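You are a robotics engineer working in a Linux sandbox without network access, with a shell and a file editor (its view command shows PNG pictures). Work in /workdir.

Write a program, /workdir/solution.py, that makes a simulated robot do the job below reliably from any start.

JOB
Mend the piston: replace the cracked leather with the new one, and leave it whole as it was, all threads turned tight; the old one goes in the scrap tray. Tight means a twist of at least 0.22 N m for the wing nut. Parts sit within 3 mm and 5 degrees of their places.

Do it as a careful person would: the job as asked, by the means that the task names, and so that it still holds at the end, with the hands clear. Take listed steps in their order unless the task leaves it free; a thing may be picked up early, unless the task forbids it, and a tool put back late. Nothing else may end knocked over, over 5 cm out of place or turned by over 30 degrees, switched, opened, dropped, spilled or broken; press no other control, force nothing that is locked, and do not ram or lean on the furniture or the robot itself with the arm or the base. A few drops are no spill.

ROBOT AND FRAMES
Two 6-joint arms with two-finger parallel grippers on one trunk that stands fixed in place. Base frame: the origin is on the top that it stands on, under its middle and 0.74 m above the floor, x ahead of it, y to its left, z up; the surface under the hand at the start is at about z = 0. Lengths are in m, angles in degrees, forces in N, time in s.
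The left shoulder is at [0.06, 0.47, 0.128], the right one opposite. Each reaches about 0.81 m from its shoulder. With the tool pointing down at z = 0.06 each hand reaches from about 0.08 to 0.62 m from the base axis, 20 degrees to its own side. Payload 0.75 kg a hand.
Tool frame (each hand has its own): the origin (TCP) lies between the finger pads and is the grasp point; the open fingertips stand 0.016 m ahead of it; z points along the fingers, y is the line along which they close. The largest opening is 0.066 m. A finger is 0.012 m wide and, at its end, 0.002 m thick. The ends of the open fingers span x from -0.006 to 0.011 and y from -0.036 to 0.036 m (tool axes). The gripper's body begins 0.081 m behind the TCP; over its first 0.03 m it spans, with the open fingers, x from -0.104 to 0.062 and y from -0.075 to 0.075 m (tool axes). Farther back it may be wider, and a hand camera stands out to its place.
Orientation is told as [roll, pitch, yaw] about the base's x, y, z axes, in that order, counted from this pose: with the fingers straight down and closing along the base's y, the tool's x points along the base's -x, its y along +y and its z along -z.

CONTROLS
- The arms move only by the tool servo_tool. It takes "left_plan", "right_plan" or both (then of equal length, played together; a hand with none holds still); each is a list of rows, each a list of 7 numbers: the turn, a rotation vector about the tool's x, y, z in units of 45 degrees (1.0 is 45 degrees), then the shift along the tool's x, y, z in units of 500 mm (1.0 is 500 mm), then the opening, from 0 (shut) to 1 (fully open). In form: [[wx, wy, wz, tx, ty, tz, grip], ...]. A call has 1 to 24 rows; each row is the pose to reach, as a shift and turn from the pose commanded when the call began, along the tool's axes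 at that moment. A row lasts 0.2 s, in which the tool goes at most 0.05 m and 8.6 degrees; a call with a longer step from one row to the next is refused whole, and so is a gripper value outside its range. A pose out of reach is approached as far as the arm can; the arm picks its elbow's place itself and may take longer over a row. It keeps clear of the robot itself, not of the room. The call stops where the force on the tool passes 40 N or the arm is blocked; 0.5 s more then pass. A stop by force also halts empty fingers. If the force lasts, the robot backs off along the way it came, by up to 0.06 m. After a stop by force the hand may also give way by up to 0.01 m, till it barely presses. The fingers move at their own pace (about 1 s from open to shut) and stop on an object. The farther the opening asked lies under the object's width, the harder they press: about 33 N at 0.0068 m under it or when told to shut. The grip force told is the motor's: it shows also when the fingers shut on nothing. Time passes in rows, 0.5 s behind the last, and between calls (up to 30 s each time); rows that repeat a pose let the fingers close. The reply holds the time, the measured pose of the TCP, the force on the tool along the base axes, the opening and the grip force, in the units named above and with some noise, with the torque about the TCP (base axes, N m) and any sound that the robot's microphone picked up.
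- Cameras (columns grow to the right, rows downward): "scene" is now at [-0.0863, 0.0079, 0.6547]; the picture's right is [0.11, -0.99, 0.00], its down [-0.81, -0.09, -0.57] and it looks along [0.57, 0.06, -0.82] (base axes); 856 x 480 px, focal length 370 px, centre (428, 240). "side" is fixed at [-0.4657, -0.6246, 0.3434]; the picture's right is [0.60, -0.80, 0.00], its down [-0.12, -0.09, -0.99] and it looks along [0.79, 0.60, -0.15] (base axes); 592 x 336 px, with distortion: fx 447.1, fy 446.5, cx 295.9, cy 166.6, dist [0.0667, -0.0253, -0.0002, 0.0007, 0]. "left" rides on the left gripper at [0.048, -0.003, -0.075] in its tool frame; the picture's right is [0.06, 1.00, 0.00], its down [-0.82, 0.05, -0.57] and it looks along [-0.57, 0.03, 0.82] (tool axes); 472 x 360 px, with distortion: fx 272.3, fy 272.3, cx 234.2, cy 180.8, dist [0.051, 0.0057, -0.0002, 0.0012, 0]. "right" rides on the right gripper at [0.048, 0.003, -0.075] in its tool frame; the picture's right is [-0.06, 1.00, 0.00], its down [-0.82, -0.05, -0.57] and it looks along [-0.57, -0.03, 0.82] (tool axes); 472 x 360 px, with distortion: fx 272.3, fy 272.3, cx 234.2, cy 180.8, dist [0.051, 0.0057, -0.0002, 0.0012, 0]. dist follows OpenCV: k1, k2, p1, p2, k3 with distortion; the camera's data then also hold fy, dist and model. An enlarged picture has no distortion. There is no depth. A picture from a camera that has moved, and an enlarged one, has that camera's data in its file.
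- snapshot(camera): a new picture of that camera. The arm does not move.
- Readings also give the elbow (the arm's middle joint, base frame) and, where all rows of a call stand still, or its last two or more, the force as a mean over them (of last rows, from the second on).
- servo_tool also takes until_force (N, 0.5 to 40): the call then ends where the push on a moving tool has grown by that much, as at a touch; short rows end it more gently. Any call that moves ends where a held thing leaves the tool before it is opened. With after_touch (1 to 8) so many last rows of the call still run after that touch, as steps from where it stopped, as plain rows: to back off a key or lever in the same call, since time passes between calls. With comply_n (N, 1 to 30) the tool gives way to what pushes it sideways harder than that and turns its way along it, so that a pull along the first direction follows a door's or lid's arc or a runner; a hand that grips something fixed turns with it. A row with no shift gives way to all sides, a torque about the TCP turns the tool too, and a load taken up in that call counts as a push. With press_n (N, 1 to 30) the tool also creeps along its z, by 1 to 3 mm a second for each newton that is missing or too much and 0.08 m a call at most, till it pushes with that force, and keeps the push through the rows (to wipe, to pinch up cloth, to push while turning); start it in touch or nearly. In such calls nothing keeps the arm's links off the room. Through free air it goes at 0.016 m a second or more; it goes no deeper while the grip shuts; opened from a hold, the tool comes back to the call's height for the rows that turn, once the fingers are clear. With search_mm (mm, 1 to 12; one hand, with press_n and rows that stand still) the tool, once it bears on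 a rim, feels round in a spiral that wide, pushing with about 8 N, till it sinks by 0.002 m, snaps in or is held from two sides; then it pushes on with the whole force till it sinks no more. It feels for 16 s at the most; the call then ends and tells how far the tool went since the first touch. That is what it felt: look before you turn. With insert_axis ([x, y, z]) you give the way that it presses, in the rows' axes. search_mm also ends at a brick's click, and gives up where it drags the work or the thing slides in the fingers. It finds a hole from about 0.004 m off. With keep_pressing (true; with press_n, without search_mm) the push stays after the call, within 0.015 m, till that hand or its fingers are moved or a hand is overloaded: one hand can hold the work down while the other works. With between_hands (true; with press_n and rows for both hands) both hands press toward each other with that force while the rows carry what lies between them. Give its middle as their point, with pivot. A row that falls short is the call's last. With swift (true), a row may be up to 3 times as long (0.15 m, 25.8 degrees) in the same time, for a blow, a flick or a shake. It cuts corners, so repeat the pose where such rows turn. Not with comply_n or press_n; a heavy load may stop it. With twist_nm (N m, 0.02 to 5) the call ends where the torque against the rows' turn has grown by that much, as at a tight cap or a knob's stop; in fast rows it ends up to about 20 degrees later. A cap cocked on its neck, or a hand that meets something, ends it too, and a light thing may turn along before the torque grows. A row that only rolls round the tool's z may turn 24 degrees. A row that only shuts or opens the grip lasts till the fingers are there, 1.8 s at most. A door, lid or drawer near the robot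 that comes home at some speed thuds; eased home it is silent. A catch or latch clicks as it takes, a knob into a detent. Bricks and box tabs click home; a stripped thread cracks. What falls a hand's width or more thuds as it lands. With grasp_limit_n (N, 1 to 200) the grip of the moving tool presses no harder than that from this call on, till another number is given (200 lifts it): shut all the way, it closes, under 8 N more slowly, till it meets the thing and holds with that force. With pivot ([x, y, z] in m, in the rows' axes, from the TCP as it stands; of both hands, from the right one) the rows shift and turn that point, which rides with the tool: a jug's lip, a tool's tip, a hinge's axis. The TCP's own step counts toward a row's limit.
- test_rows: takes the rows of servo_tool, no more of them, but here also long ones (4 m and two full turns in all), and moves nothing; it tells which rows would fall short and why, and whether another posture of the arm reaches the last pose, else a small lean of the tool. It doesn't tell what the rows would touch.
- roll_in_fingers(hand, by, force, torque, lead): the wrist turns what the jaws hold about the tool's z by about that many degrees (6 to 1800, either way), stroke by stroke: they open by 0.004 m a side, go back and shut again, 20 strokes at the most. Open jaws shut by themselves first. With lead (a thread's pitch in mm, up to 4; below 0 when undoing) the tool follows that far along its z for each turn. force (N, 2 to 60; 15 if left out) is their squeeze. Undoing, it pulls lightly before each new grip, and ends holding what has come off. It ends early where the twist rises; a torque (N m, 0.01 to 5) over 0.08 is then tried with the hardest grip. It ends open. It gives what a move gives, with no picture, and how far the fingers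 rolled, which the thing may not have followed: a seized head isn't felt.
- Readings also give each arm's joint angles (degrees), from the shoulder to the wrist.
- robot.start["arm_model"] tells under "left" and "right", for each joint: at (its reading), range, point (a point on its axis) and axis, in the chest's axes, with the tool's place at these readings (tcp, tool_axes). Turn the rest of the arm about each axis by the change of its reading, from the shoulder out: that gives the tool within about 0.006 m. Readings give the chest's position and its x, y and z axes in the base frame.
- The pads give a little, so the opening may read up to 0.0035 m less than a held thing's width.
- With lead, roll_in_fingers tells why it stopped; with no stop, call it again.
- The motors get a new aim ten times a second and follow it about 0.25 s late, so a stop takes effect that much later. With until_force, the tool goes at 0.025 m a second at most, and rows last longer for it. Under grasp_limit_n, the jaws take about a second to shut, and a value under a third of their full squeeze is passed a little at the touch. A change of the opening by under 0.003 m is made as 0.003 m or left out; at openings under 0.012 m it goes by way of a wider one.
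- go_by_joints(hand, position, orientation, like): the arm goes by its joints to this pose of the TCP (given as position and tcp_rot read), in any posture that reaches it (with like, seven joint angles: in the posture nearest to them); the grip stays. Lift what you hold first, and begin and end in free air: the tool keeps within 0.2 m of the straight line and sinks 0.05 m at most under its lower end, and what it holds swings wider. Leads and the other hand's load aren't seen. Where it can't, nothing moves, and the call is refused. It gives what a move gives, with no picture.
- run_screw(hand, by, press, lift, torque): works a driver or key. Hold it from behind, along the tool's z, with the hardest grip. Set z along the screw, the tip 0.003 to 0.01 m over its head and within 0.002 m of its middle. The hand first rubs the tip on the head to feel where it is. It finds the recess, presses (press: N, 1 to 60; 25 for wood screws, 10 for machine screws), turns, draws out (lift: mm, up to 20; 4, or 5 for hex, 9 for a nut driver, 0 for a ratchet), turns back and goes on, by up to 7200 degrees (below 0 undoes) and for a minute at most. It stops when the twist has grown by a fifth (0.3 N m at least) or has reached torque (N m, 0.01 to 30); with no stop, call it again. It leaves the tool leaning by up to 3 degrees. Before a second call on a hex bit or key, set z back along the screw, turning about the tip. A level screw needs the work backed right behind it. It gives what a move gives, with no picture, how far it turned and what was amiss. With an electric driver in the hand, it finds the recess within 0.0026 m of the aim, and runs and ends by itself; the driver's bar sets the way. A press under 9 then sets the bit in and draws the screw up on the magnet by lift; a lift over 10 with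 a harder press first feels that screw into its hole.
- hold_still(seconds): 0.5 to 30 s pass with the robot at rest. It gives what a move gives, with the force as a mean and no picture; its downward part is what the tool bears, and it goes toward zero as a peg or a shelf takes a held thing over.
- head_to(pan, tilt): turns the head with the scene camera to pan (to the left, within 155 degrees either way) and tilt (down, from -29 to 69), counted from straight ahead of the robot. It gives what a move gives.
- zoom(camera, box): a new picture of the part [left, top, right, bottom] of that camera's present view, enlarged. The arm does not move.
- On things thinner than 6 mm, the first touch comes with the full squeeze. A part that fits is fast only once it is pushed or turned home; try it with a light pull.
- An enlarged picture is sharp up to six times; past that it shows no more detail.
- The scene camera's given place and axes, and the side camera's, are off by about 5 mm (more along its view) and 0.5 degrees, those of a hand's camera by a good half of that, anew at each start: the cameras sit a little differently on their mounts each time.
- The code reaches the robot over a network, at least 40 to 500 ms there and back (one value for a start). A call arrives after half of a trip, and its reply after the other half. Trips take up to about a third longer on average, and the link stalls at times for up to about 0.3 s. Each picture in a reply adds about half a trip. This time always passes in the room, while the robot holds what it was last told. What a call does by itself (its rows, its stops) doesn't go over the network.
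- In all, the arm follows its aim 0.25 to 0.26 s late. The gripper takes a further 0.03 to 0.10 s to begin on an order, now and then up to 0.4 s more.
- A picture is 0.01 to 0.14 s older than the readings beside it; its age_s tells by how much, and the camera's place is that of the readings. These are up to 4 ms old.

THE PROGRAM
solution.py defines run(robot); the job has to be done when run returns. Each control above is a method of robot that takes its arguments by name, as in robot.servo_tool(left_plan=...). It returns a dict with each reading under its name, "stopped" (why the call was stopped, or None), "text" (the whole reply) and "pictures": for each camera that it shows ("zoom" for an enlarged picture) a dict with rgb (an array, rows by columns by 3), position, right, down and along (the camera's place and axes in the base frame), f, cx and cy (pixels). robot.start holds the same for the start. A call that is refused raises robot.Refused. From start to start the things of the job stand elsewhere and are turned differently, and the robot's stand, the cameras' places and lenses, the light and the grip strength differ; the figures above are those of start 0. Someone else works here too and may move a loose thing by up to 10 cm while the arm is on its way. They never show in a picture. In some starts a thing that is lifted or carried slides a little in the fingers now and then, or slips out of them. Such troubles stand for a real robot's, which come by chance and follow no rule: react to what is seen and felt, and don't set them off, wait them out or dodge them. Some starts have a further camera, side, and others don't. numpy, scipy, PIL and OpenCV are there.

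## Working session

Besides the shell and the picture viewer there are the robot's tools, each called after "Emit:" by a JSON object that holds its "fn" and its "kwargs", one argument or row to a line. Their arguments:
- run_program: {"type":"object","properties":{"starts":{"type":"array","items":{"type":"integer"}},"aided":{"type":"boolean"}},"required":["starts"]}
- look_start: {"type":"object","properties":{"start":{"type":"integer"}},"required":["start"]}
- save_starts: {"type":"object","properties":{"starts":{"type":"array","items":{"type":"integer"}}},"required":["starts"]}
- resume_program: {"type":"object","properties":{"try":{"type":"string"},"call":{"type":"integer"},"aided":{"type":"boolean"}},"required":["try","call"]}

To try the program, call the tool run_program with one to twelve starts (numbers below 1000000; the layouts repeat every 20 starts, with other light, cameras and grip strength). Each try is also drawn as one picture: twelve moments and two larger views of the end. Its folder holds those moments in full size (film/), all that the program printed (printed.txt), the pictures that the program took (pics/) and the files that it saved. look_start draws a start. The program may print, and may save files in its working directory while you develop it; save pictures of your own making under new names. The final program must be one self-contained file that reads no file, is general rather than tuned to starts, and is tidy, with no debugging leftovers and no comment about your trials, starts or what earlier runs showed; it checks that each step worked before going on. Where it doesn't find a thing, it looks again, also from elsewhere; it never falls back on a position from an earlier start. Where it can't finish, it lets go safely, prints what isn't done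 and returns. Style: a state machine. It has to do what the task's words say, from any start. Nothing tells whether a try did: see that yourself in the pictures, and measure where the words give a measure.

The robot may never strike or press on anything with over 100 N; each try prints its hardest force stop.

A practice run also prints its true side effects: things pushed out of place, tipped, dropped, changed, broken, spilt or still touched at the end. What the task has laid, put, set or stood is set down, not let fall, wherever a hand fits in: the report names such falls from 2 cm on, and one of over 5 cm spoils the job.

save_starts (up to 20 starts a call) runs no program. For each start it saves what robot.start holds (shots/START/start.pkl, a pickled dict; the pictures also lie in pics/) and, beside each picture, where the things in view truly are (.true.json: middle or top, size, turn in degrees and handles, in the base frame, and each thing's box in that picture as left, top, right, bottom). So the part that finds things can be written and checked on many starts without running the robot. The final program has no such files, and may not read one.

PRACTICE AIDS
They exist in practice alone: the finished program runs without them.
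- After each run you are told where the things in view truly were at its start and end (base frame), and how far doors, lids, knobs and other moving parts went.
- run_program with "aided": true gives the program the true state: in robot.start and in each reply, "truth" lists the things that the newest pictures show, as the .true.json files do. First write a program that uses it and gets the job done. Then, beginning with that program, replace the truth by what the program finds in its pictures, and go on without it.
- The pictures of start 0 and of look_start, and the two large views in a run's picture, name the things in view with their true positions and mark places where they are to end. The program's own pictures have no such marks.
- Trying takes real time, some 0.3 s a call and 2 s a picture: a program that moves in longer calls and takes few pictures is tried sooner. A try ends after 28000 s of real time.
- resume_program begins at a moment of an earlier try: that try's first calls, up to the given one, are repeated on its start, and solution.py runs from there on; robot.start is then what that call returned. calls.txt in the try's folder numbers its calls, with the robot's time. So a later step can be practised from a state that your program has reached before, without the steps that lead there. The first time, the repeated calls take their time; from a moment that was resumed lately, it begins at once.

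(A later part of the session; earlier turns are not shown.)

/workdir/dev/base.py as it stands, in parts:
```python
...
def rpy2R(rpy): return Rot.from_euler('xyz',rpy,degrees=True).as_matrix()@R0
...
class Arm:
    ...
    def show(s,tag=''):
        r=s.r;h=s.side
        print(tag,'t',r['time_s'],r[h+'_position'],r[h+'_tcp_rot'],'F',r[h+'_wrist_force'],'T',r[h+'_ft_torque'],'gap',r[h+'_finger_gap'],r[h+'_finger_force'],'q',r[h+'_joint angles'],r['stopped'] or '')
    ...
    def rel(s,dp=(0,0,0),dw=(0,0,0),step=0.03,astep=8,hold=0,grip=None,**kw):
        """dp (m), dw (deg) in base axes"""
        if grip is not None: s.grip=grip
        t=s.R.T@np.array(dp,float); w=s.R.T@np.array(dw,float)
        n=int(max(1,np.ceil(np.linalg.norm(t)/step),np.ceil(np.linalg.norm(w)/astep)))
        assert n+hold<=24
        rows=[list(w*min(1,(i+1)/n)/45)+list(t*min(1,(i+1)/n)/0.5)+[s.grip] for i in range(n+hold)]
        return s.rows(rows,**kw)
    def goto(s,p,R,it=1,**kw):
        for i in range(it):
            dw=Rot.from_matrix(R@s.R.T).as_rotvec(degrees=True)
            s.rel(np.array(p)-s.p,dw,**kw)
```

View /workdir/runs/003_start0/pics/050_left.png

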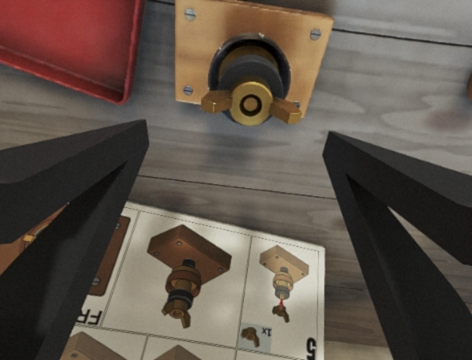

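View /workdir/runs/003_start0/pics/051_scene.png

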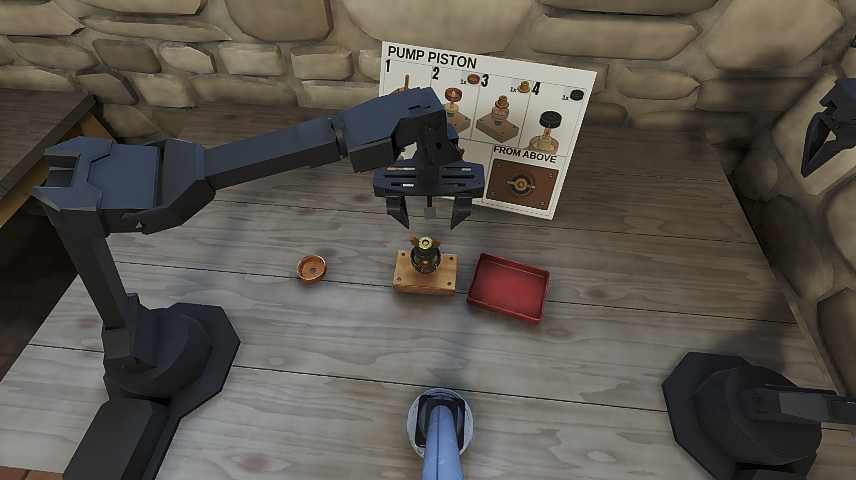

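```bash
cd /workdir; cat > dev/cam0.py <<'EOF'
import numpy as np, json, cv2
from PIL import Image
def load(path):
    d=json.load(open(path.replace('.png','.json'))); 
    for k in ['position','right','down','along']: d[k]=np.array(d[k])
    d['rgb']=np.array(Image.open(path).convert('RGB')); return d
def ray(c,u,v):
    return c['right']*(u-c['cx'])/c['f']+c['down']*(v-c['cy'])/c['f']+c['along']
def onz(c,u,v,z):
    r=ray(c,u,v); return c['position']+r*(z-c['position'][2])/r[2]
EOF
python3 -c "
import sys; sys.path.insert(0,'dev')
from cam0 import *
np.set_printoptions(precision=4,suppress=True)
c=load('runs/002_start0/pics/005_zoom.png'); print({k:v for k,v in c.items() if k!='rgb'})
for u,v in [(298,177),(586,202),(273,325),(574,352)]: print(onz(c,u,v,0.031))
for u,v in [(268,149),(622,179),(234,353),(609,388)]: print(onz(c,u,v,0.030))
print(onz(c,431,107,0.122))
c=load('runs/002_start0/pics/006_zoom.png'); print({k:v for k,v in c.items() if k!='rgb'})
Image.open('runs/002_start0/pics/006_zoom.png').crop((220,30,370,240)).resize((750,1050),Image.BICUBIC).save('pics/a.png')
"
```

```text
{'position': array([-0.0863,  0.0079,  0.6547]), 'right': array([ 0.1061, -0.9944,  0.    ]), 'down': array([-0.815 , -0.0869, -0.573 ]), 'along': array([ 0.5697,  0.0608, -0.8196]), 'f': 2218.0, 'cx': 446.0, 'cy': 90.0, 'age_s': 0.106}
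[0.3067 0.0996 0.031 ]
[0.3071 0.0032 0.031 ]
[0.2503 0.0994 0.031 ]
[0.2508 0.0031 0.031 ]
[0.3174 0.1114 0.03  ]
[ 0.3181 -0.0081  0.03  ]
[0.2395 0.1103 0.03  ]
[ 0.2398 -0.0088  0.03  ]
[0.2775 0.0511 0.122 ]
{'position': array([-0.4657, -0.6246,  0.3434]), 'right': array([ 0.604, -0.797,  0.   ]), 'down': array([-0.1199, -0.0909, -0.9886]), 'along': array([ 0.7879,  0.5971, -0.1505]), 'f': 1764.6, 'cx': 456.9, 'cy': -53.1, 'age_s': 0.09}
```

View /workdir/pics/a.png

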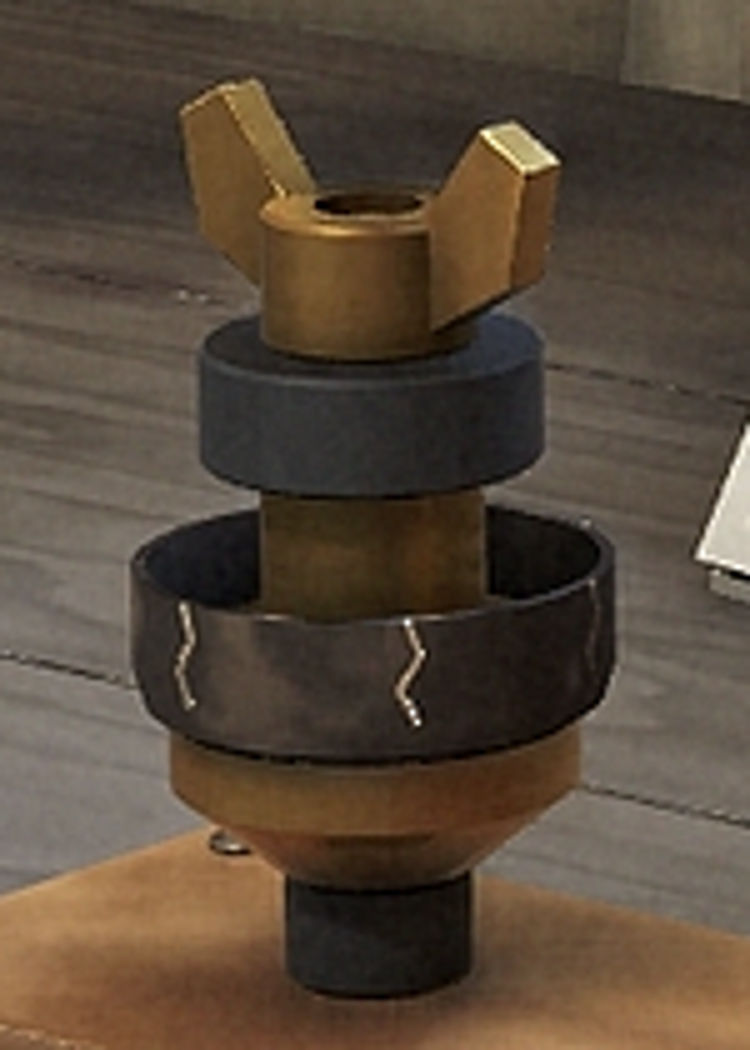

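```bash
cd /workdir; cat > solution.py <<'EOF'
import sys; sys.path.insert(0,'/workdir/dev')
from base import *
import time
CAM=np.array([0.048,-0.003,-0.075]); CR=np.array([[0.0595,0.9982,0.0],[-0.82,0.05,-0.57],[-0.57,0.03,0.82]])
def run(robot):
    log=[]; shots=[]
    L=Arm(robot,'left',log)
    for box in ([110,100,190,160],[300,100,380,160],[120,60,360,240]):
        shots.append(('finger',L.r['left_finger_gap'],robot.zoom(camera='left',box=box)['pictures']['zoom']))
    for g in (0.4,0.0):
        L.rel(grip=g); L.show()
        shots.append(('finger',L.r['left_finger_gap'],robot.zoom(camera='left',box=[160,80,320,200])['pictures']['zoom']))
    L.rel(grip=1.0)
    P=np.array([t['centre'] for t in robot.start['truth']['things'] if t['name']=='wing nut'][0] if isinstance(robot.start['truth'],dict) else [t['centre'] for t in robot.start['truth'] if t['name']=='wing nut'][0]); P[2]=0
    poses=[([0,0,.2],0),([0,0,.17],0),([0,0,.2],0),([-0.003,0,.2],0),([0,0,.2],0),([0,0.005,.2],0),([0,0,.2],0),([-0.03,0,.2],0),([-0.06,0,.2],0),([-0.06,0.06,.2],0),([-0.06,-0.04,.2],0),([-0.08,0,.14],0),([0,0,.25],0),([0,0,.2],45),([0,0,.2],90),([0,0,.2],0),([0,0,.2],-45),([0,0,.2],-90),([0,0,.2],-135),([0,0,.2],-179),([0,0,.2],-90),([0,0,.2],0)]
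    for d,yaw in poses:
        R=rpy2R([0,0,yaw])
        L.goto(P+d,R,it=2,hold=1); L.show(f'{d} {yaw}')
        L.r=robot.hold_still(seconds=0.5)
        c=CR@(L.R.T@(P+[0,0,0.05]-L.p)-CAM); u=234+272*c[0]/c[2]; v=181+272*c[1]/c[2]
        u=np.clip(u,130,472-130); v=np.clip(v,99,360-99)
        z=robot.zoom(camera='left',box=[int(u-130),int(v-99),int(u+130),int(v+99)])['pictures']['zoom']
        shots.append(('pose',{k:v for k,v in L.r.items() if k!='pictures'},z))
    try:
        z=robot.zoom(camera='left',box=[100,-50,360,148]); print(z['text'],z['pictures']['zoom']['cy'])
    except robot.Refused as e: print(e)
    pickle.dump((log,shots,P,robot.start['arm_model']),open('log.pkl','wb'))
EOF
```

```text
(no output)
```

Emit:
{"fn": "run_program", "kwargs": {
  "starts": [0,5],
  "aided": true
}}

```text
start 0: the program ran to its end; ended at 97 s after 97 calls; force stops 0; side effects: none; picture: runs/004_start0/film.png
truly, at the start (base frame, m): new leather middle [0.258, 0.278, 0.009], turned 70.0 degrees; brass spreader middle [0.27, 0.05, 0.079], turned -90.0 degrees; iron valve weight middle [0.27, 0.05, 0.099], turned -90.0 degrees; wing nut middle [0.27, 0.05, 0.12], turned -90.0 degrees; cracked leather middle [0.27, 0.05, 0.071], turned -90.0 degrees; scrap tray top [0.255, -0.112, 0.004], turned -103.0 degrees; piston leaflet middle [0.566, -0.022, 0.133], turned -99.0 degrees; scrap tray middle [0.255, -0.112, 0.013], turned -103.0 degrees
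truly, at the end (base frame, m): new leather middle [0.258, 0.278, 0.009], turned 70.0 degrees; brass spreader middle [0.27, 0.05, 0.079], turned -90.0 degrees; iron valve weight middle [0.27, 0.05, 0.099], turned -90.0 degrees; wing nut middle [0.27, 0.05, 0.12], turned -90.0 degrees; cracked leather middle [0.27, 0.05, 0.071], turned -90.0 degrees; scrap tray top [0.255, -0.112, 0.004], turned -103.0 degrees; scrap tray middle [0.255, -0.112, 0.013], turned -103.0 degrees; piston leaflet middle [0.566, -0.022, 0.133], turned -99.0 degrees
0.3, 0.0] F [7.3, -14.7, 4.0] T [0.23, 0.02, -0.02] gap 0.0654 0.1 q [66.8, 20.1, 0.0, 68.4, 0.1, 92.0, 66.7] 
[-0.06, 0, 0.2] 0 t 36.1 [0.2089, 0.05, 0.2005] [-0.3, -0.1, 0.1] F [1.8, -6.6, 0.1] T [-0.19, -0.08, -0.01] gap 0.0654 0.1 q [70.5, 16.9, 0.0, 72.6, 0.0, 90.2, 70.5] 
[-0.06, 0.06, 0.2] 0 t 39.7 [0.2105, 0.11, 0.1997] [0.1, 0.0, -0.1] F [3.8, -11.7, 3.2] T [0.26, -0.02, 0.03] gap 0.0654 0.0 q [67.3, 6.1, 0.0, 87.8, 0.0, 86.2, 67.2] 
[-0.06, -0.04, 0.2] 0 t 43.7 [0.2107, 0.0101, 0.1999] [0.0, -0.1, -0.1] F [-4.3, 13.9, -5.9] T [-0.12, -0.14, -0.03] gap 0.0654 0.0 q [71.9, 26.1, 0.0, 58.5, 0.0, 95.4, 71.7] 
[-0.08, 0, 0.14] 0 t 47.5 [0.1896, 0.0495, 0.1402] [-0.1, 0.0, 0.4] F [2.6, -9.1, 0.2] T [-0.21, -0.1, -0.06] gap 0.0654 0.1 q [72.9, 17.1, 0.0, 83.9, 0.1, 78.9, 73.2] 
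[0, 0, 0.25] 0 t 51.8 [0.2705, 0.0492, 0.2502] [-0.2, 0.1, -0.2] F [-7.9, 14.3, -8.3] T [-0.23, -0.06, 0.02] gap 0.0654 0.0 q [63.3, 24.7, 0.0, 51.0, 0.2, 104.2, 63.1] 
[0, 0, 0.2] 45 t 56.2 [0.2705, 0.0503, 0.2] [0.0, 0.0, 45.4] F [7.7, -13.7, 4.7] T [0.14, 0.12, -0.06] gap 0.0654 0.1 q [63.3, 22.6, 0.0, 64.1, 0.1, 93.3, 108.7] 
[0, 0, 0.2] 90 t 60.6 [0.2692, 0.0509, 0.2003] [-0.1, -0.1, 90.1] F [-0.4, 3.0, -5.4] T [-0.24, -0.03, -0.02] gap 0.0654 0.1 q [63.5, 22.3, 0.0, 64.4, -0.1, 93.3, 153.5] 
[0, 0, 0.2] 0 t 66.2 [0.269, 0.0505, 0.2019] [-0.2, 0.0, 0.0] F [-4.3, 7.8, -6.0] T [-0.21, 0.0, 0.03] gap 0.0654 0.0 q [63.4, 22.3, 0.0, 64.2, 0.2, 93.4, 63.4] 
[0, 0, 0.2] -45 t 70.6 [0.2708, 0.0505, 0.2036] [-0.1, -0.4, -45.1] F [-3.3, 6.0, -2.9] T [-0.1, -0.01, 0.04] gap 0.0654 0.1 q [63.3, 22.2, 0.0, 63.9, 0.0, 93.5, 18.1] 
[0, 0, 0.2] -90 t 75.0 [0.2705, 0.0501, 0.2009] [0.1, -0.1, -90.0] F [-0.2, 2.8, 0.9] T [-0.2, -0.1, -0.01] gap 0.0654 0.1 q [63.4, 22.5, 0.0, 64.1, -0.1, 93.3, -26.6] 
[0, 0, 0.2] -135 t 79.5 [0.2698, 0.05, 0.1985] [-0.2, 0.1, -135.1] F [-2.0, 4.6, -0.6] T [-0.22, 0.0, -0.03] gap 0.0654 0.1 q [63.5, 22.6, 0.0, 64.3, 0.0, 93.3, -71.7] 
[0, 0, 0.2] -179 t 83.9 [0.2701, 0.0501, 0.1983] [-0.2, 0.0, -179.2] F [-1.4, 2.2, -0.7] T [0.21, 0.1, 0.02] gap 0.0654 0.0 q [63.5, 22.7, 0.0, 64.2, -0.2, 93.3, -115.8] 
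[0, 0, 0.2] -90 t 89.5 [0.2693, 0.0492, 0.1991] [-0.2, 0.0, -90.2] F [-0.4, -1.1, 1.4] T [0.16, 0.08, 0.05] gap 0.0654 0.0 q [63.5, 22.7, 0.0, 64.1, 0.2, 93.3, -26.8] 
[0, 0, 0.2] 0 t 95.1 [0.2713, 0.0503, 0.1993] [0.1, -0.1, 0.2] F [2.0, -3.9, 0.7] T [0.06, 0.1, -0.01] gap 0.0654 0.0 q [63.3, 22.7, 0.0, 64.1, -0.1, 93.3, 63.5] 
-50 is not a number from 0 to 360

start 5: the program ran to its end; ended at 90 s after 97 calls; force stops 0; side effects: none; picture: runs/004_start5/film.png
truly, at the start (base frame, m): new leather middle [0.407, 0.064, 0.009], turned 50.0 degrees; brass spreader middle [0.32, 0.0, 0.079], turned -90.0 degrees; iron valve weight middle [0.32, 0.0, 0.099], turned -90.0 degrees; wing nut middle [0.32, 0.0, 0.12], turned -90.0 degrees; cracked leather middle [0.32, 0.0, 0.071], turned -90.0 degrees; scrap tray top [0.417, -0.264, 0.004], turned -79.0 degrees; scrap tray middle [0.417, -0.264, 0.013], turned -79.0 degrees; piston leaflet middle [0.628, 0.121, 0.133], turned -100.0 degrees
truly, at the end (base frame, m): new leather middle [0.407, 0.064, 0.009], turned 50.0 degrees; brass spreader middle [0.32, 0.0, 0.079], turned -90.0 degrees; iron valve weight middle [0.32, 0.0, 0.099], turned -90.0 degrees; wing nut middle [0.32, 0.0, 0.12], turned -90.0 degrees; cracked leather middle [0.32, 0.0, 0.071], turned -90.0 degrees; scrap tray top [0.417, -0.264, 0.004], turned -79.0 degrees; scrap tray middle [0.417, -0.264, 0.013], turned -79.0 degrees; piston leaflet middle [0.628, 0.121, 0.133], turned -100.0 degrees
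 -14.1, 3.5] T [0.04, -0.03, 0.02] gap 0.066 0.1 q [64.0, 38.3, 0.0, 37.9, 0.0, 103.9, 64.0] 
[-0.06, 0, 0.2] 0 t 33.2 [0.2598, -0.0004, 0.2009] [-0.3, -0.1, 0.1] F [7.7, -17.4, 4.6] T [0.2, 0.09, -0.01] gap 0.066 0.0 q [66.9, 33.5, 0.0, 45.9, 0.1, 100.3, 67.0] 
[-0.06, 0.06, 0.2] 0 t 36.8 [0.2599, 0.0602, 0.2009] [0.0, 0.1, -0.2] F [5.3, -11.8, 4.2] T [0.19, 0.14, 0.01] gap 0.066 0.0 q [64.0, 19.4, 0.0, 68.8, 0.1, 91.8, 63.8] 
[-0.06, -0.04, 0.2] 0 t 40.3 [0.2611, -0.031, 0.2121] [-1.1, -0.8, 0.1] F [-1.6, 3.7, -0.6] T [0.0, 0.05, -0.02] gap 0.066 0.0 q [68.2, 49.9, 0.0, 13.1, -0.3, 115.7, 68.1] 
[-0.08, 0, 0.14] 0 t 44.0 [0.2386, -0.0, 0.1395] [0.1, 0.2, -0.2] F [3.5, -8.2, -0.9] T [-0.03, -0.07, 0.01] gap 0.066 0.1 q [69.1, 30.6, 0.0, 62.7, 0.2, 86.9, 68.9] 
[0, 0, 0.25] 0 t 47.5 [0.3001, 0.0042, 0.2438] [-1.9, -0.6, 0.0] F [-0.1, 0.9, 0.3] T [-0.05, -0.07, 0.03] gap 0.066 0.0 q [62.6, 46.1, 0.0, 13.8, 0.5, 118.1, 62.8] 
[0, 0, 0.2] 45 t 51.7 [0.3211, 0.0008, 0.1992] [0.3, -0.2, 45.2] F [-4.4, 10.0, -5.7] T [-0.2, -0.05, -0.02] gap 0.066 0.1 q [60.9, 46.0, 0.0, 23.5, -0.1, 110.9, 106.1] 
[0, 0, 0.2] 90 t 55.9 [0.3199, -0.0002, 0.196] [0.1, -0.5, 90.2] F [0.0, 1.1, -4.9] T [-0.22, -0.08, -0.06] gap 0.066 0.0 q [61.1, 46.0, 0.0, 24.1, -0.1, 110.4, 151.2] 
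[0, 0, 0.2] 0 t 61.3 [0.3179, 0.0017, 0.2192] [-1.5, -0.8, -0.4] F [-7.2, 13.9, -5.4] T [-0.2, -0.09, 0.0] gap 0.066 0.1 q [61.1, 44.6, 0.0, 21.9, 0.0, 111.7, 60.7] 
[0, 0, 0.2] -45 t 65.5 [0.3198, 0.0004, 0.1994] [0.1, 0.2, -45.1] F [-8.2, 14.5, -6.2] T [-0.17, -0.15, 0.09] gap 0.066 0.2 q [61.1, 45.7, 0.0, 23.9, 0.0, 110.6, 15.9] 
[0, 0, 0.2] -90 t 69.7 [0.3194, 0.0008, 0.2056] [0.1, -0.3, -90.0] F [4.6, -9.4, 5.3] T [0.17, 0.11, -0.01] gap 0.066 0.0 q [61.1, 45.7, 0.0, 22.6, 0.0, 111.4, -29.0] 
[0, 0, 0.2] -135 t 74.0 [0.3195, 0.0012, 0.2111] [0.7, -0.3, -135.1] F [-6.8, 12.5, -5.4] T [-0.22, -0.09, -0.03] gap 0.066 0.0 q [61.0, 45.7, 0.0, 21.7, 0.0, 111.9, -74.1] 
[0, 0, 0.2] -179 t 78.2 [0.3209, 0.0008, 0.2008] [-0.1, 0.1, -179.0] F [-5.6, 9.9, -5.5] T [-0.2, -0.1, -0.03] gap 0.066 0.1 q [61.0, 45.7, 0.0, 23.7, -0.2, 110.7, -118.1] 
[0, 0, 0.2] -90 t 83.6 [0.3192, -0.0001, 0.2041] [0.0, -0.4, -90.1] F [-3.2, 4.6, -4.9] T [-0.18, -0.07, -0.02] gap 0.066 0.0 q [61.1, 45.6, 0.0, 23.1, 0.1, 111.0, -29.0] 
[0, 0, 0.2] 0 t 89.1 [0.3189, 0.0018, 0.2131] [-0.8, -0.6, -0.1] F [-5.8, 10.8, -5.6] T [-0.2, -0.16, 0.0] gap 0.066 0.0 q [61.1, 45.2, 0.0, 22.0, -0.1, 111.7, 60.9] 
-50 is not a number from 0 to 360
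```

```bash
cd /workdir; cat > dev/sheet.py <<'EOF'
import numpy as np, cv2
from PIL import Image
def sheet(ims,path,cols=4,w=472,h=None,labels=None):
    h=h or int(round(w*ims[0].shape[0]/ims[0].shape[1]))
    rows=(len(ims)+cols-1)//cols
    W=np.zeros((rows*h,cols*w,3),np.uint8)
    for j,im in enumerate(ims):
        s=min(w/im.shape[1],h/im.shape[0])
        t=cv2.resize(im,(int(im.shape[1]*s),int(im.shape[0]*s)),interpolation=cv2.INTER_AREA if s<1 else cv2.INTER_CUBIC)
        t=np.ascontiguousarray(t)
        if labels is not None: cv2.putText(t,str(labels[j]),(3,14),cv2.FONT_HERSHEY_SIMPLEX,0.45,(0,255,255),1)
        W[(j//cols)*h:(j//cols)*h+t.shape[0],(j%cols)*w:(j%cols)*w+t.shape[1]]=t
    Image.fromarray(W).save(path)
EOF
python3 -c "
import sys; sys.path.insert(0,'dev')
from sheet import *
import pickle
log,shots,P,am=pickle.load(open('runs/004_start0/log.pkl','rb'))
sheet([s[2]['rgb'] for s in shots[:7]]+[shots[i][2]['rgb'] for i in (13,16,18,21,24)],'pics/a.png',cols=4,w=400)
log,shots,P,am=pickle.load(open('runs/004_start5/log.pkl','rb'))
for l in log[-20:]:
    r=l[4]; print(np.round(l[2][-1],3),len(l[2]),r['time_s'],r['left_position'],r['left_tcp_rot'],r['left_joint angles'],r['stopped'])
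print(log[-13][4]['text'])
"
```

```text
[ 0.    -0.002 -0.004 -0.162  0.001 -0.221  1.   ] 6 46.7 [0.2996, 0.004, 0.2434] [-1.9, -0.5, 0.1] [62.6, 45.9, 0.0, 14.3, 0.5, 117.9, 62.9] None
[-0.042  0.011  0.002 -0.041 -0.008 -0.013  1.   ] 2 47.5 [0.3001, 0.0042, 0.2438] [-1.9, -0.6, 0.0] [62.6, 46.1, 0.0, 13.8, 0.5, 118.1, 62.8] None
[-0.044 -0.006 -1.    -0.038 -0.006  0.087  1.   ] 7 50.7 [0.3215, -0.0003, 0.194] [0.5, -0.1, 44.7] [60.9, 46.0, 0.0, 24.5, 0.1, 110.1, 105.6] None
[ 0.011  0.002 -0.007  0.002  0.003 -0.012  1.   ] 2 51.7 [0.3211, 0.0008, 0.1992] [0.3, -0.2, 45.2] [60.9, 46.0, 0.0, 23.5, -0.1, 110.9, 106.1] None
[ 0.005  0.007 -0.996  0.002  0.    -0.001  1.   ] 7 54.9 [0.3208, -0.0009, 0.1889] [0.7, -0.8, 90.1] [60.9, 46.0, 0.0, 25.5, 0.2, 109.5, 151.1] None
[ 0.016  0.018  0.002 -0.002  0.002 -0.022  1.   ] 2 55.9 [0.3199, -0.0002, 0.196] [0.1, -0.5, 90.2] [61.1, 46.0, 0.0, 24.1, -0.1, 110.4, 151.2] None
[ 1.000e-02  7.000e-03  2.004e+00 -1.000e-03 -0.000e+00 -7.000e-03
  1.000e+00] 13 60.3 [0.3188, -0.0001, 0.2014] [-0.4, -0.2, 0.1] [61.2, 44.4, 0.0, 26.0, 0.0, 109.2, 61.2] None
[-0.009  0.004  0.002 -0.002  0.     0.003  1.   ] 2 61.3 [0.3179, 0.0017, 0.2192] [-1.5, -0.8, -0.4] [61.1, 44.6, 0.0, 21.9, 0.0, 111.7, 60.7] None
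[-0.025  0.03   0.991 -0.004 -0.002  0.039  1.   ] 7 64.5 [0.3204, -0.0006, 0.2004] [0.1, -0.2, -44.7] [61.1, 45.6, 0.0, 24.0, -0.2, 110.3, 16.3] None
[0.002 0.004 0.007 0.001 0.    0.001 1.   ] 2 65.5 [0.3198, 0.0004, 0.1994] [0.1, 0.2, -45.1] [61.1, 45.7, 0.0, 23.9, 0.0, 110.6, 15.9] None
[ 0.    -0.005  0.998 -0.001 -0.    -0.001  1.   ] 7 68.7 [0.321, -0.0013, 0.1864] [-0.4, 0.9, -89.9] [61.0, 45.8, 0.0, 26.4, -0.1, 108.8, -28.9] None
[-0.009 -0.02   0.002  0.003 -0.002 -0.027  1.   ] 2 69.7 [0.3194, 0.0008, 0.2056] [0.1, -0.3, -90.0] [61.1, 45.7, 0.0, 22.6, 0.0, 111.4, -29.0] None
[ 0.005  0.005  1.    -0.002  0.001  0.011  1.   ] 7 73.0 [0.3204, -0.0003, 0.1959] [-0.3, 0.0, -135.0] [61.0, 45.7, 0.0, 24.6, 0.0, 110.0, -74.0] None
[-0.007  0.    -0.    -0.    -0.001 -0.008  1.   ] 2 74.0 [0.3195, 0.0012, 0.2111] [0.7, -0.3, -135.1] [61.0, 45.7, 0.0, 21.7, 0.0, 111.9, -74.1] None
[ 0.019 -0.     0.976 -0.001  0.002  0.023  1.   ] 7 77.2 [0.3214, -0.0003, 0.1925] [-0.6, -0.2, -178.9] [61.0, 45.7, 0.0, 25.2, -0.2, 109.6, -118.1] None
[-0.013  0.004  0.002 -0.003 -0.001 -0.015  1.   ] 2 78.2 [0.3209, 0.0008, 0.2008] [-0.1, 0.1, -179.0] [61.0, 45.7, 0.0, 23.7, -0.2, 110.7, -118.1] None
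[-0.000e+00 -3.000e-03 -1.978e+00 -2.000e-03  1.000e-03  2.000e-03
  1.000e+00] 13 82.6 [0.3202, -0.0013, 0.1898] [-0.5, 0.6, -90.0] [61.1, 45.7, 0.0, 25.9, 0.1, 109.1, -29.0] None
[-0.011 -0.013  0.     0.003 -0.001 -0.02   1.   ] 2 83.6 [0.3192, -0.0001, 0.2041] [0.0, -0.4, -90.1] [61.1, 45.6, 0.0, 23.1, 0.1, 111.0, -29.0] None
[-7.000e-03  7.000e-03 -2.002e+00  0.000e+00  2.000e-03  9.000e-03
  1.000e+00] 13 88.1 [0.3199, -0.0002, 0.196] [0.3, 0.0, -0.1] [61.1, 45.3, 0.0, 25.5, -0.1, 109.5, 60.9] None
[ 0.007  0.    -0.002 -0.     0.    -0.008  1.   ] 2 89.1 [0.3189, 0.0018, 0.2131] [-0.8, -0.6, -0.1] [61.1, 45.2, 0.0, 22.0, -0.1, 111.7, 60.9] None
time_s: 61.3
left_position: [0.3179, 0.0017, 0.2192]
left_tcp_rot: [-1.5, -0.8, -0.4]
left_wrist_force: [-7.2, 13.9, -5.4]
left_ft_torque: [-0.2, -0.09, 0.0]
left_finger_gap: 0.066
left_finger_force: 0.1
left_joint angles: [61.1, 44.6, 0.0, 21.9, 0.0, 111.7, 60.7]
left_elbow: [0.1819, 0.248, 0.3001]
right_position: [0.3059, -0.1798, 0.285]
right_tcp_rot: [-0.6, 0.4, 0.0]
right_wrist_force: [-0.9, 0.0, -0.5]
right_ft_torque: [0.07, 0.0, 0.03]
right_finger_gap: 0.066
right_finger_force: 0.0
right_joint angles: [49.7, 5.9, 0.0, 71.8, -0.1, 103.1, 49.7]
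right_elbow: [0.1179, -0.4012, 0.42]
left joints allow a turn about the tool's z of: [230.0, -110.0]
chest position: [0.0001, -0.0002, 0.1281]
chest axes: [[1.0, 0.0, 0.0], [0.0, 1.0, 0.0], [0.0, 0.0, 1.0]]
head pan, tilt: [2.0, 47.6]
```

View /workdir/pics/a.png

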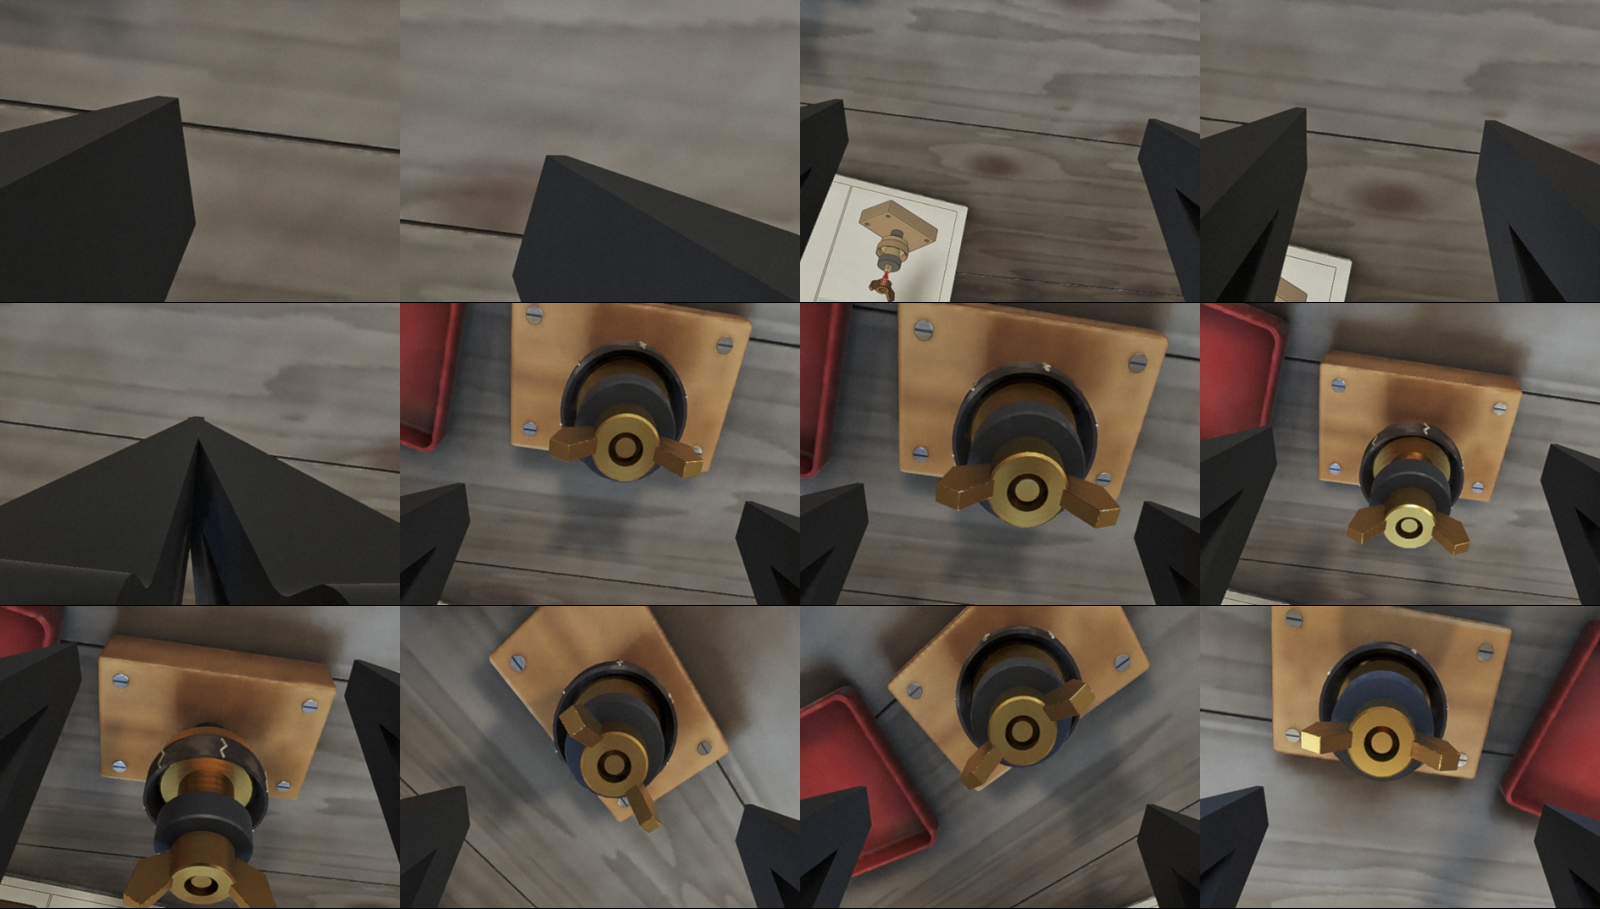

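```bash
cd /workdir; cat > dev/kin.py <<'EOF'
import numpy as np
from scipy.spatial.transform import Rotation as Rot
J6=[0,1,3,4,5,6]
def rv(v): return Rot.from_rotvec(v).as_matrix()
class Kin:
    def __init__(s,m,chest):
        s.at=np.radians(np.array(m['at'])[J6]); s.pt=np.array(m['point'])[J6]+chest; s.ax=np.array(m['axis'])[J6]
        s.ax/=np.linalg.norm(s.ax,axis=1)[:,None]
        s.tcp=np.array(m['tcp'])+chest; s.R=Rot.from_matrix(np.array(m['tool_axes']).T).as_matrix()
    def fk(s,q):
        R=np.eye(3); t=np.zeros(3); A=[];Pp=[]
        for i in range(6):
            A.append(R@s.ax[i]); Pp.append(R@s.pt[i]+t)
            Q=rv(s.ax[i]*(q[i]-s.at[i])); t=t+R@(s.pt[i]-Q@s.pt[i]); R=R@Q
        p=R@s.tcp+t; A=np.array(A); Pp=np.array(Pp)
        return p,R@s.R,np.vstack([np.cross(A,p-Pp).T,A.T])
    def ik(s,p,R,q):
        q=q.copy()
        for i in range(40):
            p0,R0,J=s.fk(q); e=np.r_[p-p0,Rot.from_matrix(R@R0.T).as_rotvec()]
            if np.abs(e).max()<1e-6: break
            d=np.linalg.solve(J.T@J+1e-6*np.eye(6),J.T@e); q+=d*min(1,0.3/np.abs(d).max())
        return q
EOF
cat > dev/an1.py <<'EOF'
import sys; sys.path.insert(0,'dev')
from base import *; from kin import *
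np.set_printoptions(precision=2,suppress=True,linewidth=200)
st=pickle.load(open('shots/0/start.pkl','rb'))
K=Kin(st['arm_model']['left'],np.array(st['chest position']))
def ana(log,st,K):
    pc=np.array(st['left_position']); Rc=rpy2R(st['left_tcp_rot']); out=[]
    for l in log:
        row=np.array(l[2][-1],float); pc=pc+Rc@row[3:6]*0.5; Rc=Rc@rv(np.radians(row[:3]*45))
        r=l[4]; q=np.radians(np.array(r['left_joint angles'])[J6])
        qm=K.ik(np.array(r['left_position']),rpy2R(r['left_tcp_rot']),q)
        qc=K.ik(pc,Rc,q); J=K.fk(q)[2]; tau=J.T@np.r_[r['left_wrist_force'],r['left_ft_torque']]
        out.append(np.r_[np.degrees(q),np.degrees(qm),np.degrees(qc),tau])
    return np.array(out)
o=ana(pickle.load(open('runs/003_start0/log.pkl','rb')),st,K)
for r in o[::2]: print(r[:6],r[6:12]-r[:6],r[12:18]-r[6:12],r[18:])
o2=ana(pickle.load(open('runs/004_start0/log.pkl','rb'))[0],st,K)
print()
for r in o2[::2]: print(r[:6],r[6:12]-r[:6],r[12:18]-r[6:12],r[18:])
for oo in (o,o2):
  for j in range(6):
    x=oo[:,12+j]-oo[:,6+j]; y=oo[:,18+j]; c=np.polyfit(x,y,1); print(j,c,'res',np.std(y-np.polyval(c,x)).round(3),'range',x.min().round(2),x.max().round(2),y.min().round(2),y.max().round(2))
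EOF
python3 dev/an1.py
```

```text
[63.3 21.9 65.  -0.1 93.5 63.4] [-0.01  0.07 -0.05  0.06  0.01  0.03] [ 0.14  0.62 -0.87  0.09 -0.15 -0.05] [-0.2   1.56  4.25 -0.05  3.01 -0.05]
[63.4 22.9 63.5 -0.1 93.3 63.4] [ 0.04  0.04 -0.04  0.06  0.06 -0.02] [ 0.1  -0.07  0.32  0.31 -0.2  -0.08] [-0.16 -1.29 -1.08 -0.09 -0.09  0.03]
[63.5 22.9 64.2  0.2 93.3 63.4] [ 0.04  0.04  0.01 -0.02 -0.02 -0.  ] [-0.12 -0.32  0.03  0.18 -0.06 -0.21] [0.11 0.94 1.82 0.01 0.94 0.04]
[63.4 22.9 64.1  0.2 93.4 63.4] [ 0.03  0.08 -0.04 -0.02 -0.01 -0.02] [-0.22 -0.15 -0.15  0.18 -0.05 -0.41] [ 0.09  1.21  2.24  0.01  1.15 -0.  ]
[63.3 23.  63.9  0.2 93.5 63.2] [-0.03 -0.09  0.12  0.02 -0.1   0.03] [-0.07 -0.09 -0.12  0.13 -0.06 -0.26] [-0.3   0.79  2.18 -0.2   1.43  0.07]
[63.3 23.  63.9  0.2 93.5 63.2] [-0.04 -0.08  0.09  0.02 -0.07  0.02] [ 0.16 -0.31  0.25  0.13 -0.21 -0.03] [ 0.18 -0.57 -1.03  0.06 -0.54  0.01]
[63.4 22.9 64.   0.2 93.5 63.3] [ 0.03  0.03  0.03 -0.02 -0.04 -0.02] [ 0.21 -0.53  0.53  0.18 -0.37  0.12] [-0.75 -1.68 -3.03 -0.36 -1.56 -0.03]
[63.6 22.9 64.2  0.2 93.4 63.5] [-0.04 -0.03  0.06  0.07 -0.06  0.02] [ 0.08 -0.47  0.31  0.09 -0.24 -0.11] [-0.37 -0.51 -1.07 -0.16 -0.64  0.03]
[63.6 22.9 64.2  0.2 93.4 63.5] [-0.04 -0.03  0.08  0.07 -0.08  0.02] [-0.08 -0.57  0.45  0.09 -0.28 -0.28] [ 0.8  -1.29 -2.37  0.28 -1.28 -0.02]
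[63.5 22.9 64.5  0.2 93.3 63.5] [-0.01  0.02  0.07  0.07 -0.09 -0.05] [-0.12 -1.03  0.81  0.09 -0.4  -0.32] [ 0.29 -1.27 -3.19  0.09 -1.99 -0.01]
[63.5 22.9 65.1  0.3 93.1 63.5] [-0.05 -0.03  0.02 -0.03  0.05 -0.09] [-0.09 -0.99  0.25  0.09 -0.34 -0.28] [ 0.24 -0.95 -3.01  0.13 -1.95  0.02]
[63.5 22.8 65.   0.3 93.1 63.5] [-0.02  0.06 -0.04 -0.03  0.01 -0.06] [-0.   -0.56 -0.23  0.09 -0.06 -0.2 ] [ 0.42  2.37  3.61  0.15  1.68 -0.01]
[63.5 22.8 64.6  0.3 93.2 63.5] [ 0.01  0.12 -0.05 -0.03  0.03 -0.03] [ 0.07 -0.2  -0.48  0.09  0.06 -0.12] [-0.05  1.95  3.73 -0.07  2.03 -0.  ]
[63.5 22.9 64.1  0.3 93.3 63.5] [ 0.04 -0.01  0.   -0.08  0.05 -0.  ] [ 0.05 -0.17 -0.04  0.13 -0.06 -0.14] [-0.42  0.43  1.09 -0.19  0.67  0.03]
[63.5 22.9 64.1  0.3 93.4 63.5] [ 0.01  0.01 -0.04  0.01  0.01 -0.02] [ 0.02 -0.39  0.12  0.04 -0.04 -0.18] [0.12 0.22 0.4  0.06 0.12 0.03]
[63.5 22.9 63.9  0.3 93.8 63.5] [-0.02 -0.07  0.09  0.01 -0.01 -0.06] [ 0.05 -0.28 -0.23  0.04 -0.03 -0.14] [ 0.11  1.37  2.31 -0.01  1.19  0.  ]
[63.5 22.9 63.8  0.3 94.  63.5] [ 0.04  0.05 -0.08 -0.03  0.03 -0.  ] [-0.   -0.4   0.04  0.09 -0.26 -0.2 ] [0.2  1.3  1.79 0.06 0.85 0.02]
[63.5 22.9 63.8  0.3 93.7 63.5] [ 0.03  0.04 -0.07  0.01  0.01 -0.01] [ 0.   -0.42  0.45  0.04 -0.35 -0.19] [ 0.28 -0.67 -1.24  0.06 -0.56  0.01]
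[63.5 22.9 63.9  0.3 93.4 63.5] [ 0.03 -0.02  0.02  0.01 -0.04 -0.  ] [-0.   -0.38  0.68  0.04 -0.39 -0.2 ] [ 0.01 -1.95 -2.81  0.01 -1.26  0.04]
[63.5 22.9 64.3  0.3 93.1 63.5] [ 0.07  0.02 -0.01 -0.07  0.02  0.02] [-0.03 -0.42  0.31  0.13 -0.15 -0.23] [-0.14 -0.33  0.05 -0.09  0.16 -0.01]

[ 49.1   0.2  79.    0.1 101.6  49.1] [ 0.06 -0.   -0.03 -0.01 -0.03  0.02] [-0.   -0.05  0.06 -0.08 -0.07 -0.02] [ 0.11  0.06 -0.16  0.03 -0.09  0.04]
[ 49.1   0.2  79.    0.1 101.6  49.1] [ 0.   -0.05  0.03 -0.01 -0.04 -0.04] [ 0.05 -0.    0.   -0.08 -0.07  0.04] [-0.12 -0.17 -0.43 -0.05 -0.06 -0.03]
[63.5 22.6 64.  -0.2 93.4 63.4] [-0.05  0.    0.03  0.02 -0.01 -0.02] [ 0.02  0.29 -0.49  0.4  -0.16 -0.16] [0.31 1.72 4.29 0.13 2.89 0.02]
[63.5 22.6 69.8  0.3 87.5 63.4] [ 0.05  0.06 -0.01 -0.03  0.08 -0.02] [-0.17  0.06  0.6   0.31 -0.16 -0.19] [-0.15 -1.92 -2.25 -0.1  -0.81  0.02]
[63.4 22.7 64.   0.  93.6 63.3] [ 0.    0.    0.01  0.04 -0.06 -0.05] [-0.14 -0.18 -0.06  0.04 -0.29  0.06] [ 0.29  2.22  3.97  0.19  2.22 -0.  ]
[63.9 22.7 64.3  0.  93.2 64.2] [-0.03 -0.06  0.03  0.   -0.06  0.02] [ 0.05 -0.95  0.76  0.22 -0.26 -0.04] [-0.31 -0.6  -2.56 -0.12 -1.93 -0.02]
[63.4 22.7 64.3  0.1 93.6 63.3] [ 0.    0.08 -0.12 -0.01  0.05 -0.05] [-0.23 -1.26  0.37  0.31 -0.4  -0.11] [ 0.59  0.36 -1.13  0.17 -1.05  0.  ]
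[63.  21.6 65.6  0.1 92.9 63. ] [ 0.06  0.01  0.08  0.03 -0.12  0.01] [-0.24 -1.92  0.7   0.15 -0.39 -0.23] [ 0.29 -1.18 -4.56  0.15 -3.22  0.03]
[63.6 21.6 64.3 -0.1 93.1 63.5] [-0.02 -0.05  0.06 -0.04  0.03  0.02] [ 0.01  0.16 -0.45  0.22  0.07  0.04] [ 0.39  1.79  3.43  0.24  1.91 -0.02]
[66.8 20.1 68.4  0.1 92.  66.7] [-0.06  0.06 -0.08  0.06  0.03 -0.01] [ 0.08 -2.03  0.92  0.3  -0.61  0.11] [-0.4  -0.47 -4.12 -0.25 -3.05 -0.02]
[70.5 16.9 72.6  0.  90.2 70.5] [-0.03  0.09 -0.08  0.05 -0.    0.02] [-0.1  -1.37  0.08  0.18  0.19 -0.28] [ 0.24  0.25 -1.58  0.09 -1.57 -0.01]
[67.3  6.1 87.8  0.  86.2 67.2] [ 0.02  0.04 -0.    0.01 -0.03 -0.03] [-0.35 -1.54  0.62  0.32 -0.35 -0.35] [ 0.36 -0.14 -3.42  0.08 -2.22  0.03]
[71.9 26.1 58.5  0.  95.4 71.7] [-0.01 -0.05  0.07 -0.05 -0.03  0.03] [ 0.01  0.06  0.01  0.28 -0.29  0.15] [-0.08  1.66  4.1  -0.14  2.75 -0.03]
[72.9 17.1 83.9  0.1 78.9 73.2] [-0.05  0.03 -0.01 -0.02  0.   -0.02] [ 0.18 -1.74  0.39  0.31 -0.02  0.05] [ 0.14 -0.2  -2.72 -0.01 -2.12 -0.06]
[ 63.3  24.7  51.    0.2 104.2  63.1] [ 0.04 -0.   -0.    0.03 -0.01  0.05] [-0.24  0.14 -0.2   0.08  0.1  -0.29] [0.29 1.68 4.23 0.16 3.03 0.02]
[ 63.3  22.6  64.1   0.1  93.3 108.7] [ 0.06 -0.06  0.04 -0.05  0.    0.01] [-0.07 -1.91  0.77  0.18 -0.44 -0.04] [-0.28 -0.9  -4.09 -0.1  -2.96 -0.06]
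[ 63.5  22.3  64.4  -0.1  93.3 153.5] [ 0.03  0.    0.06 -0.01 -0.06  0.07] [-0.05 -1.44  0.08  0.4  -0.21 -0.11] [-0.44  2.09  1.91 -0.11  0.34 -0.02]
[63.4 22.3 64.2  0.2 93.4 63.4] [ 0.07 -0.05  0.03 -0.07 -0.04  0.03] [-0.26 -0.73 -0.26  0.09  0.05 -0.34] [0.14 1.97 3.23 0.16 1.59 0.03]
[63.3 22.2 63.9  0.  93.5 18.1] [ 0.04  0.09 -0.06 -0.01 -0.    0.08] [-0.02 -0.08  0.14  0.1  -0.1  -0.09] [0.08 0.75 2.01 0.08 1.28 0.04]
[ 63.4  22.5  64.1  -0.1  93.3 -26.6] [ 0.01  0.03 -0.11  0.04  0.09 -0.04] [ 0.04  0.21  0.54  0.28 -0.24 -0.33] [-0.5  -0.83 -0.02 -0.21  0.29 -0.01]
[ 63.5  22.6  64.3   0.   93.3 -71.7] [-0.    0.11 -0.14 -0.07  0.06  0.04] [-0.03 -0.05  0.35  0.15 -0.17 -0.21] [-0.09 -0.27  0.9   0.05  0.8  -0.03]
[  63.5   22.7   64.2   -0.2   93.3 -115.8] [-0.02 -0.04  0.08  0.08 -0.08  0.02] [-0.11 -0.29  0.06  0.41 -0.18 -0.07] [0.11 0.38 0.92 0.05 0.75 0.02]
[ 63.5  22.7  64.1   0.2  93.3 -26.8] [-0.    0.05 -0.11 -0.04  0.1   0.06] [-0.21 -0.58  0.16  0.06 -0.18  0.21] [ 0.35 -0.42 -0.39  0.17  0.02  0.05]
[63.3 22.7 64.1 -0.1 93.3 63.5] [ 0.03 -0.02 -0.04  0.01  0.03 -0.03] [-0.04 -0.79  0.18  0.1  -0.08  0.29] [-0.    0.08 -0.91  0.06 -0.78 -0.01]
0 [-1.61  0.02] res 0.262 range -0.22 0.26 -0.78 0.8
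1 [2.03 0.89] res 1.1 range -1.21 0.62 -1.95 2.37
2 [-6.3   1.06] res 0.941 range -0.87 0.81 -3.45 4.9
3 [-0.71  0.05] res 0.124 range 0.04 0.36 -0.36 0.28
4 [5.76 1.2 ] res 1.091 range -0.5 0.14 -2.36 3.04
5 [-0.07 -0.01] res 0.025 range -0.41 0.12 -0.05 0.07
0 [-0.9  -0.04] res 0.267 range -0.39 0.23 -0.63 0.65
1 [0.6  0.71] res 1.091 range -2.03 0.31 -1.92 2.37
2 [-6.98  1.46] res 1.565 range -0.54 0.92 -4.6 4.63
3 [-0.41  0.1 ] res 0.12 range -0.22 0.54 -0.25 0.28
4 [5.34 0.78] res 1.765 range -0.61 0.19 -3.22 3.18
5 [-0.07 -0.01] res 0.027 range -0.55 0.48 -0.06 0.06
```

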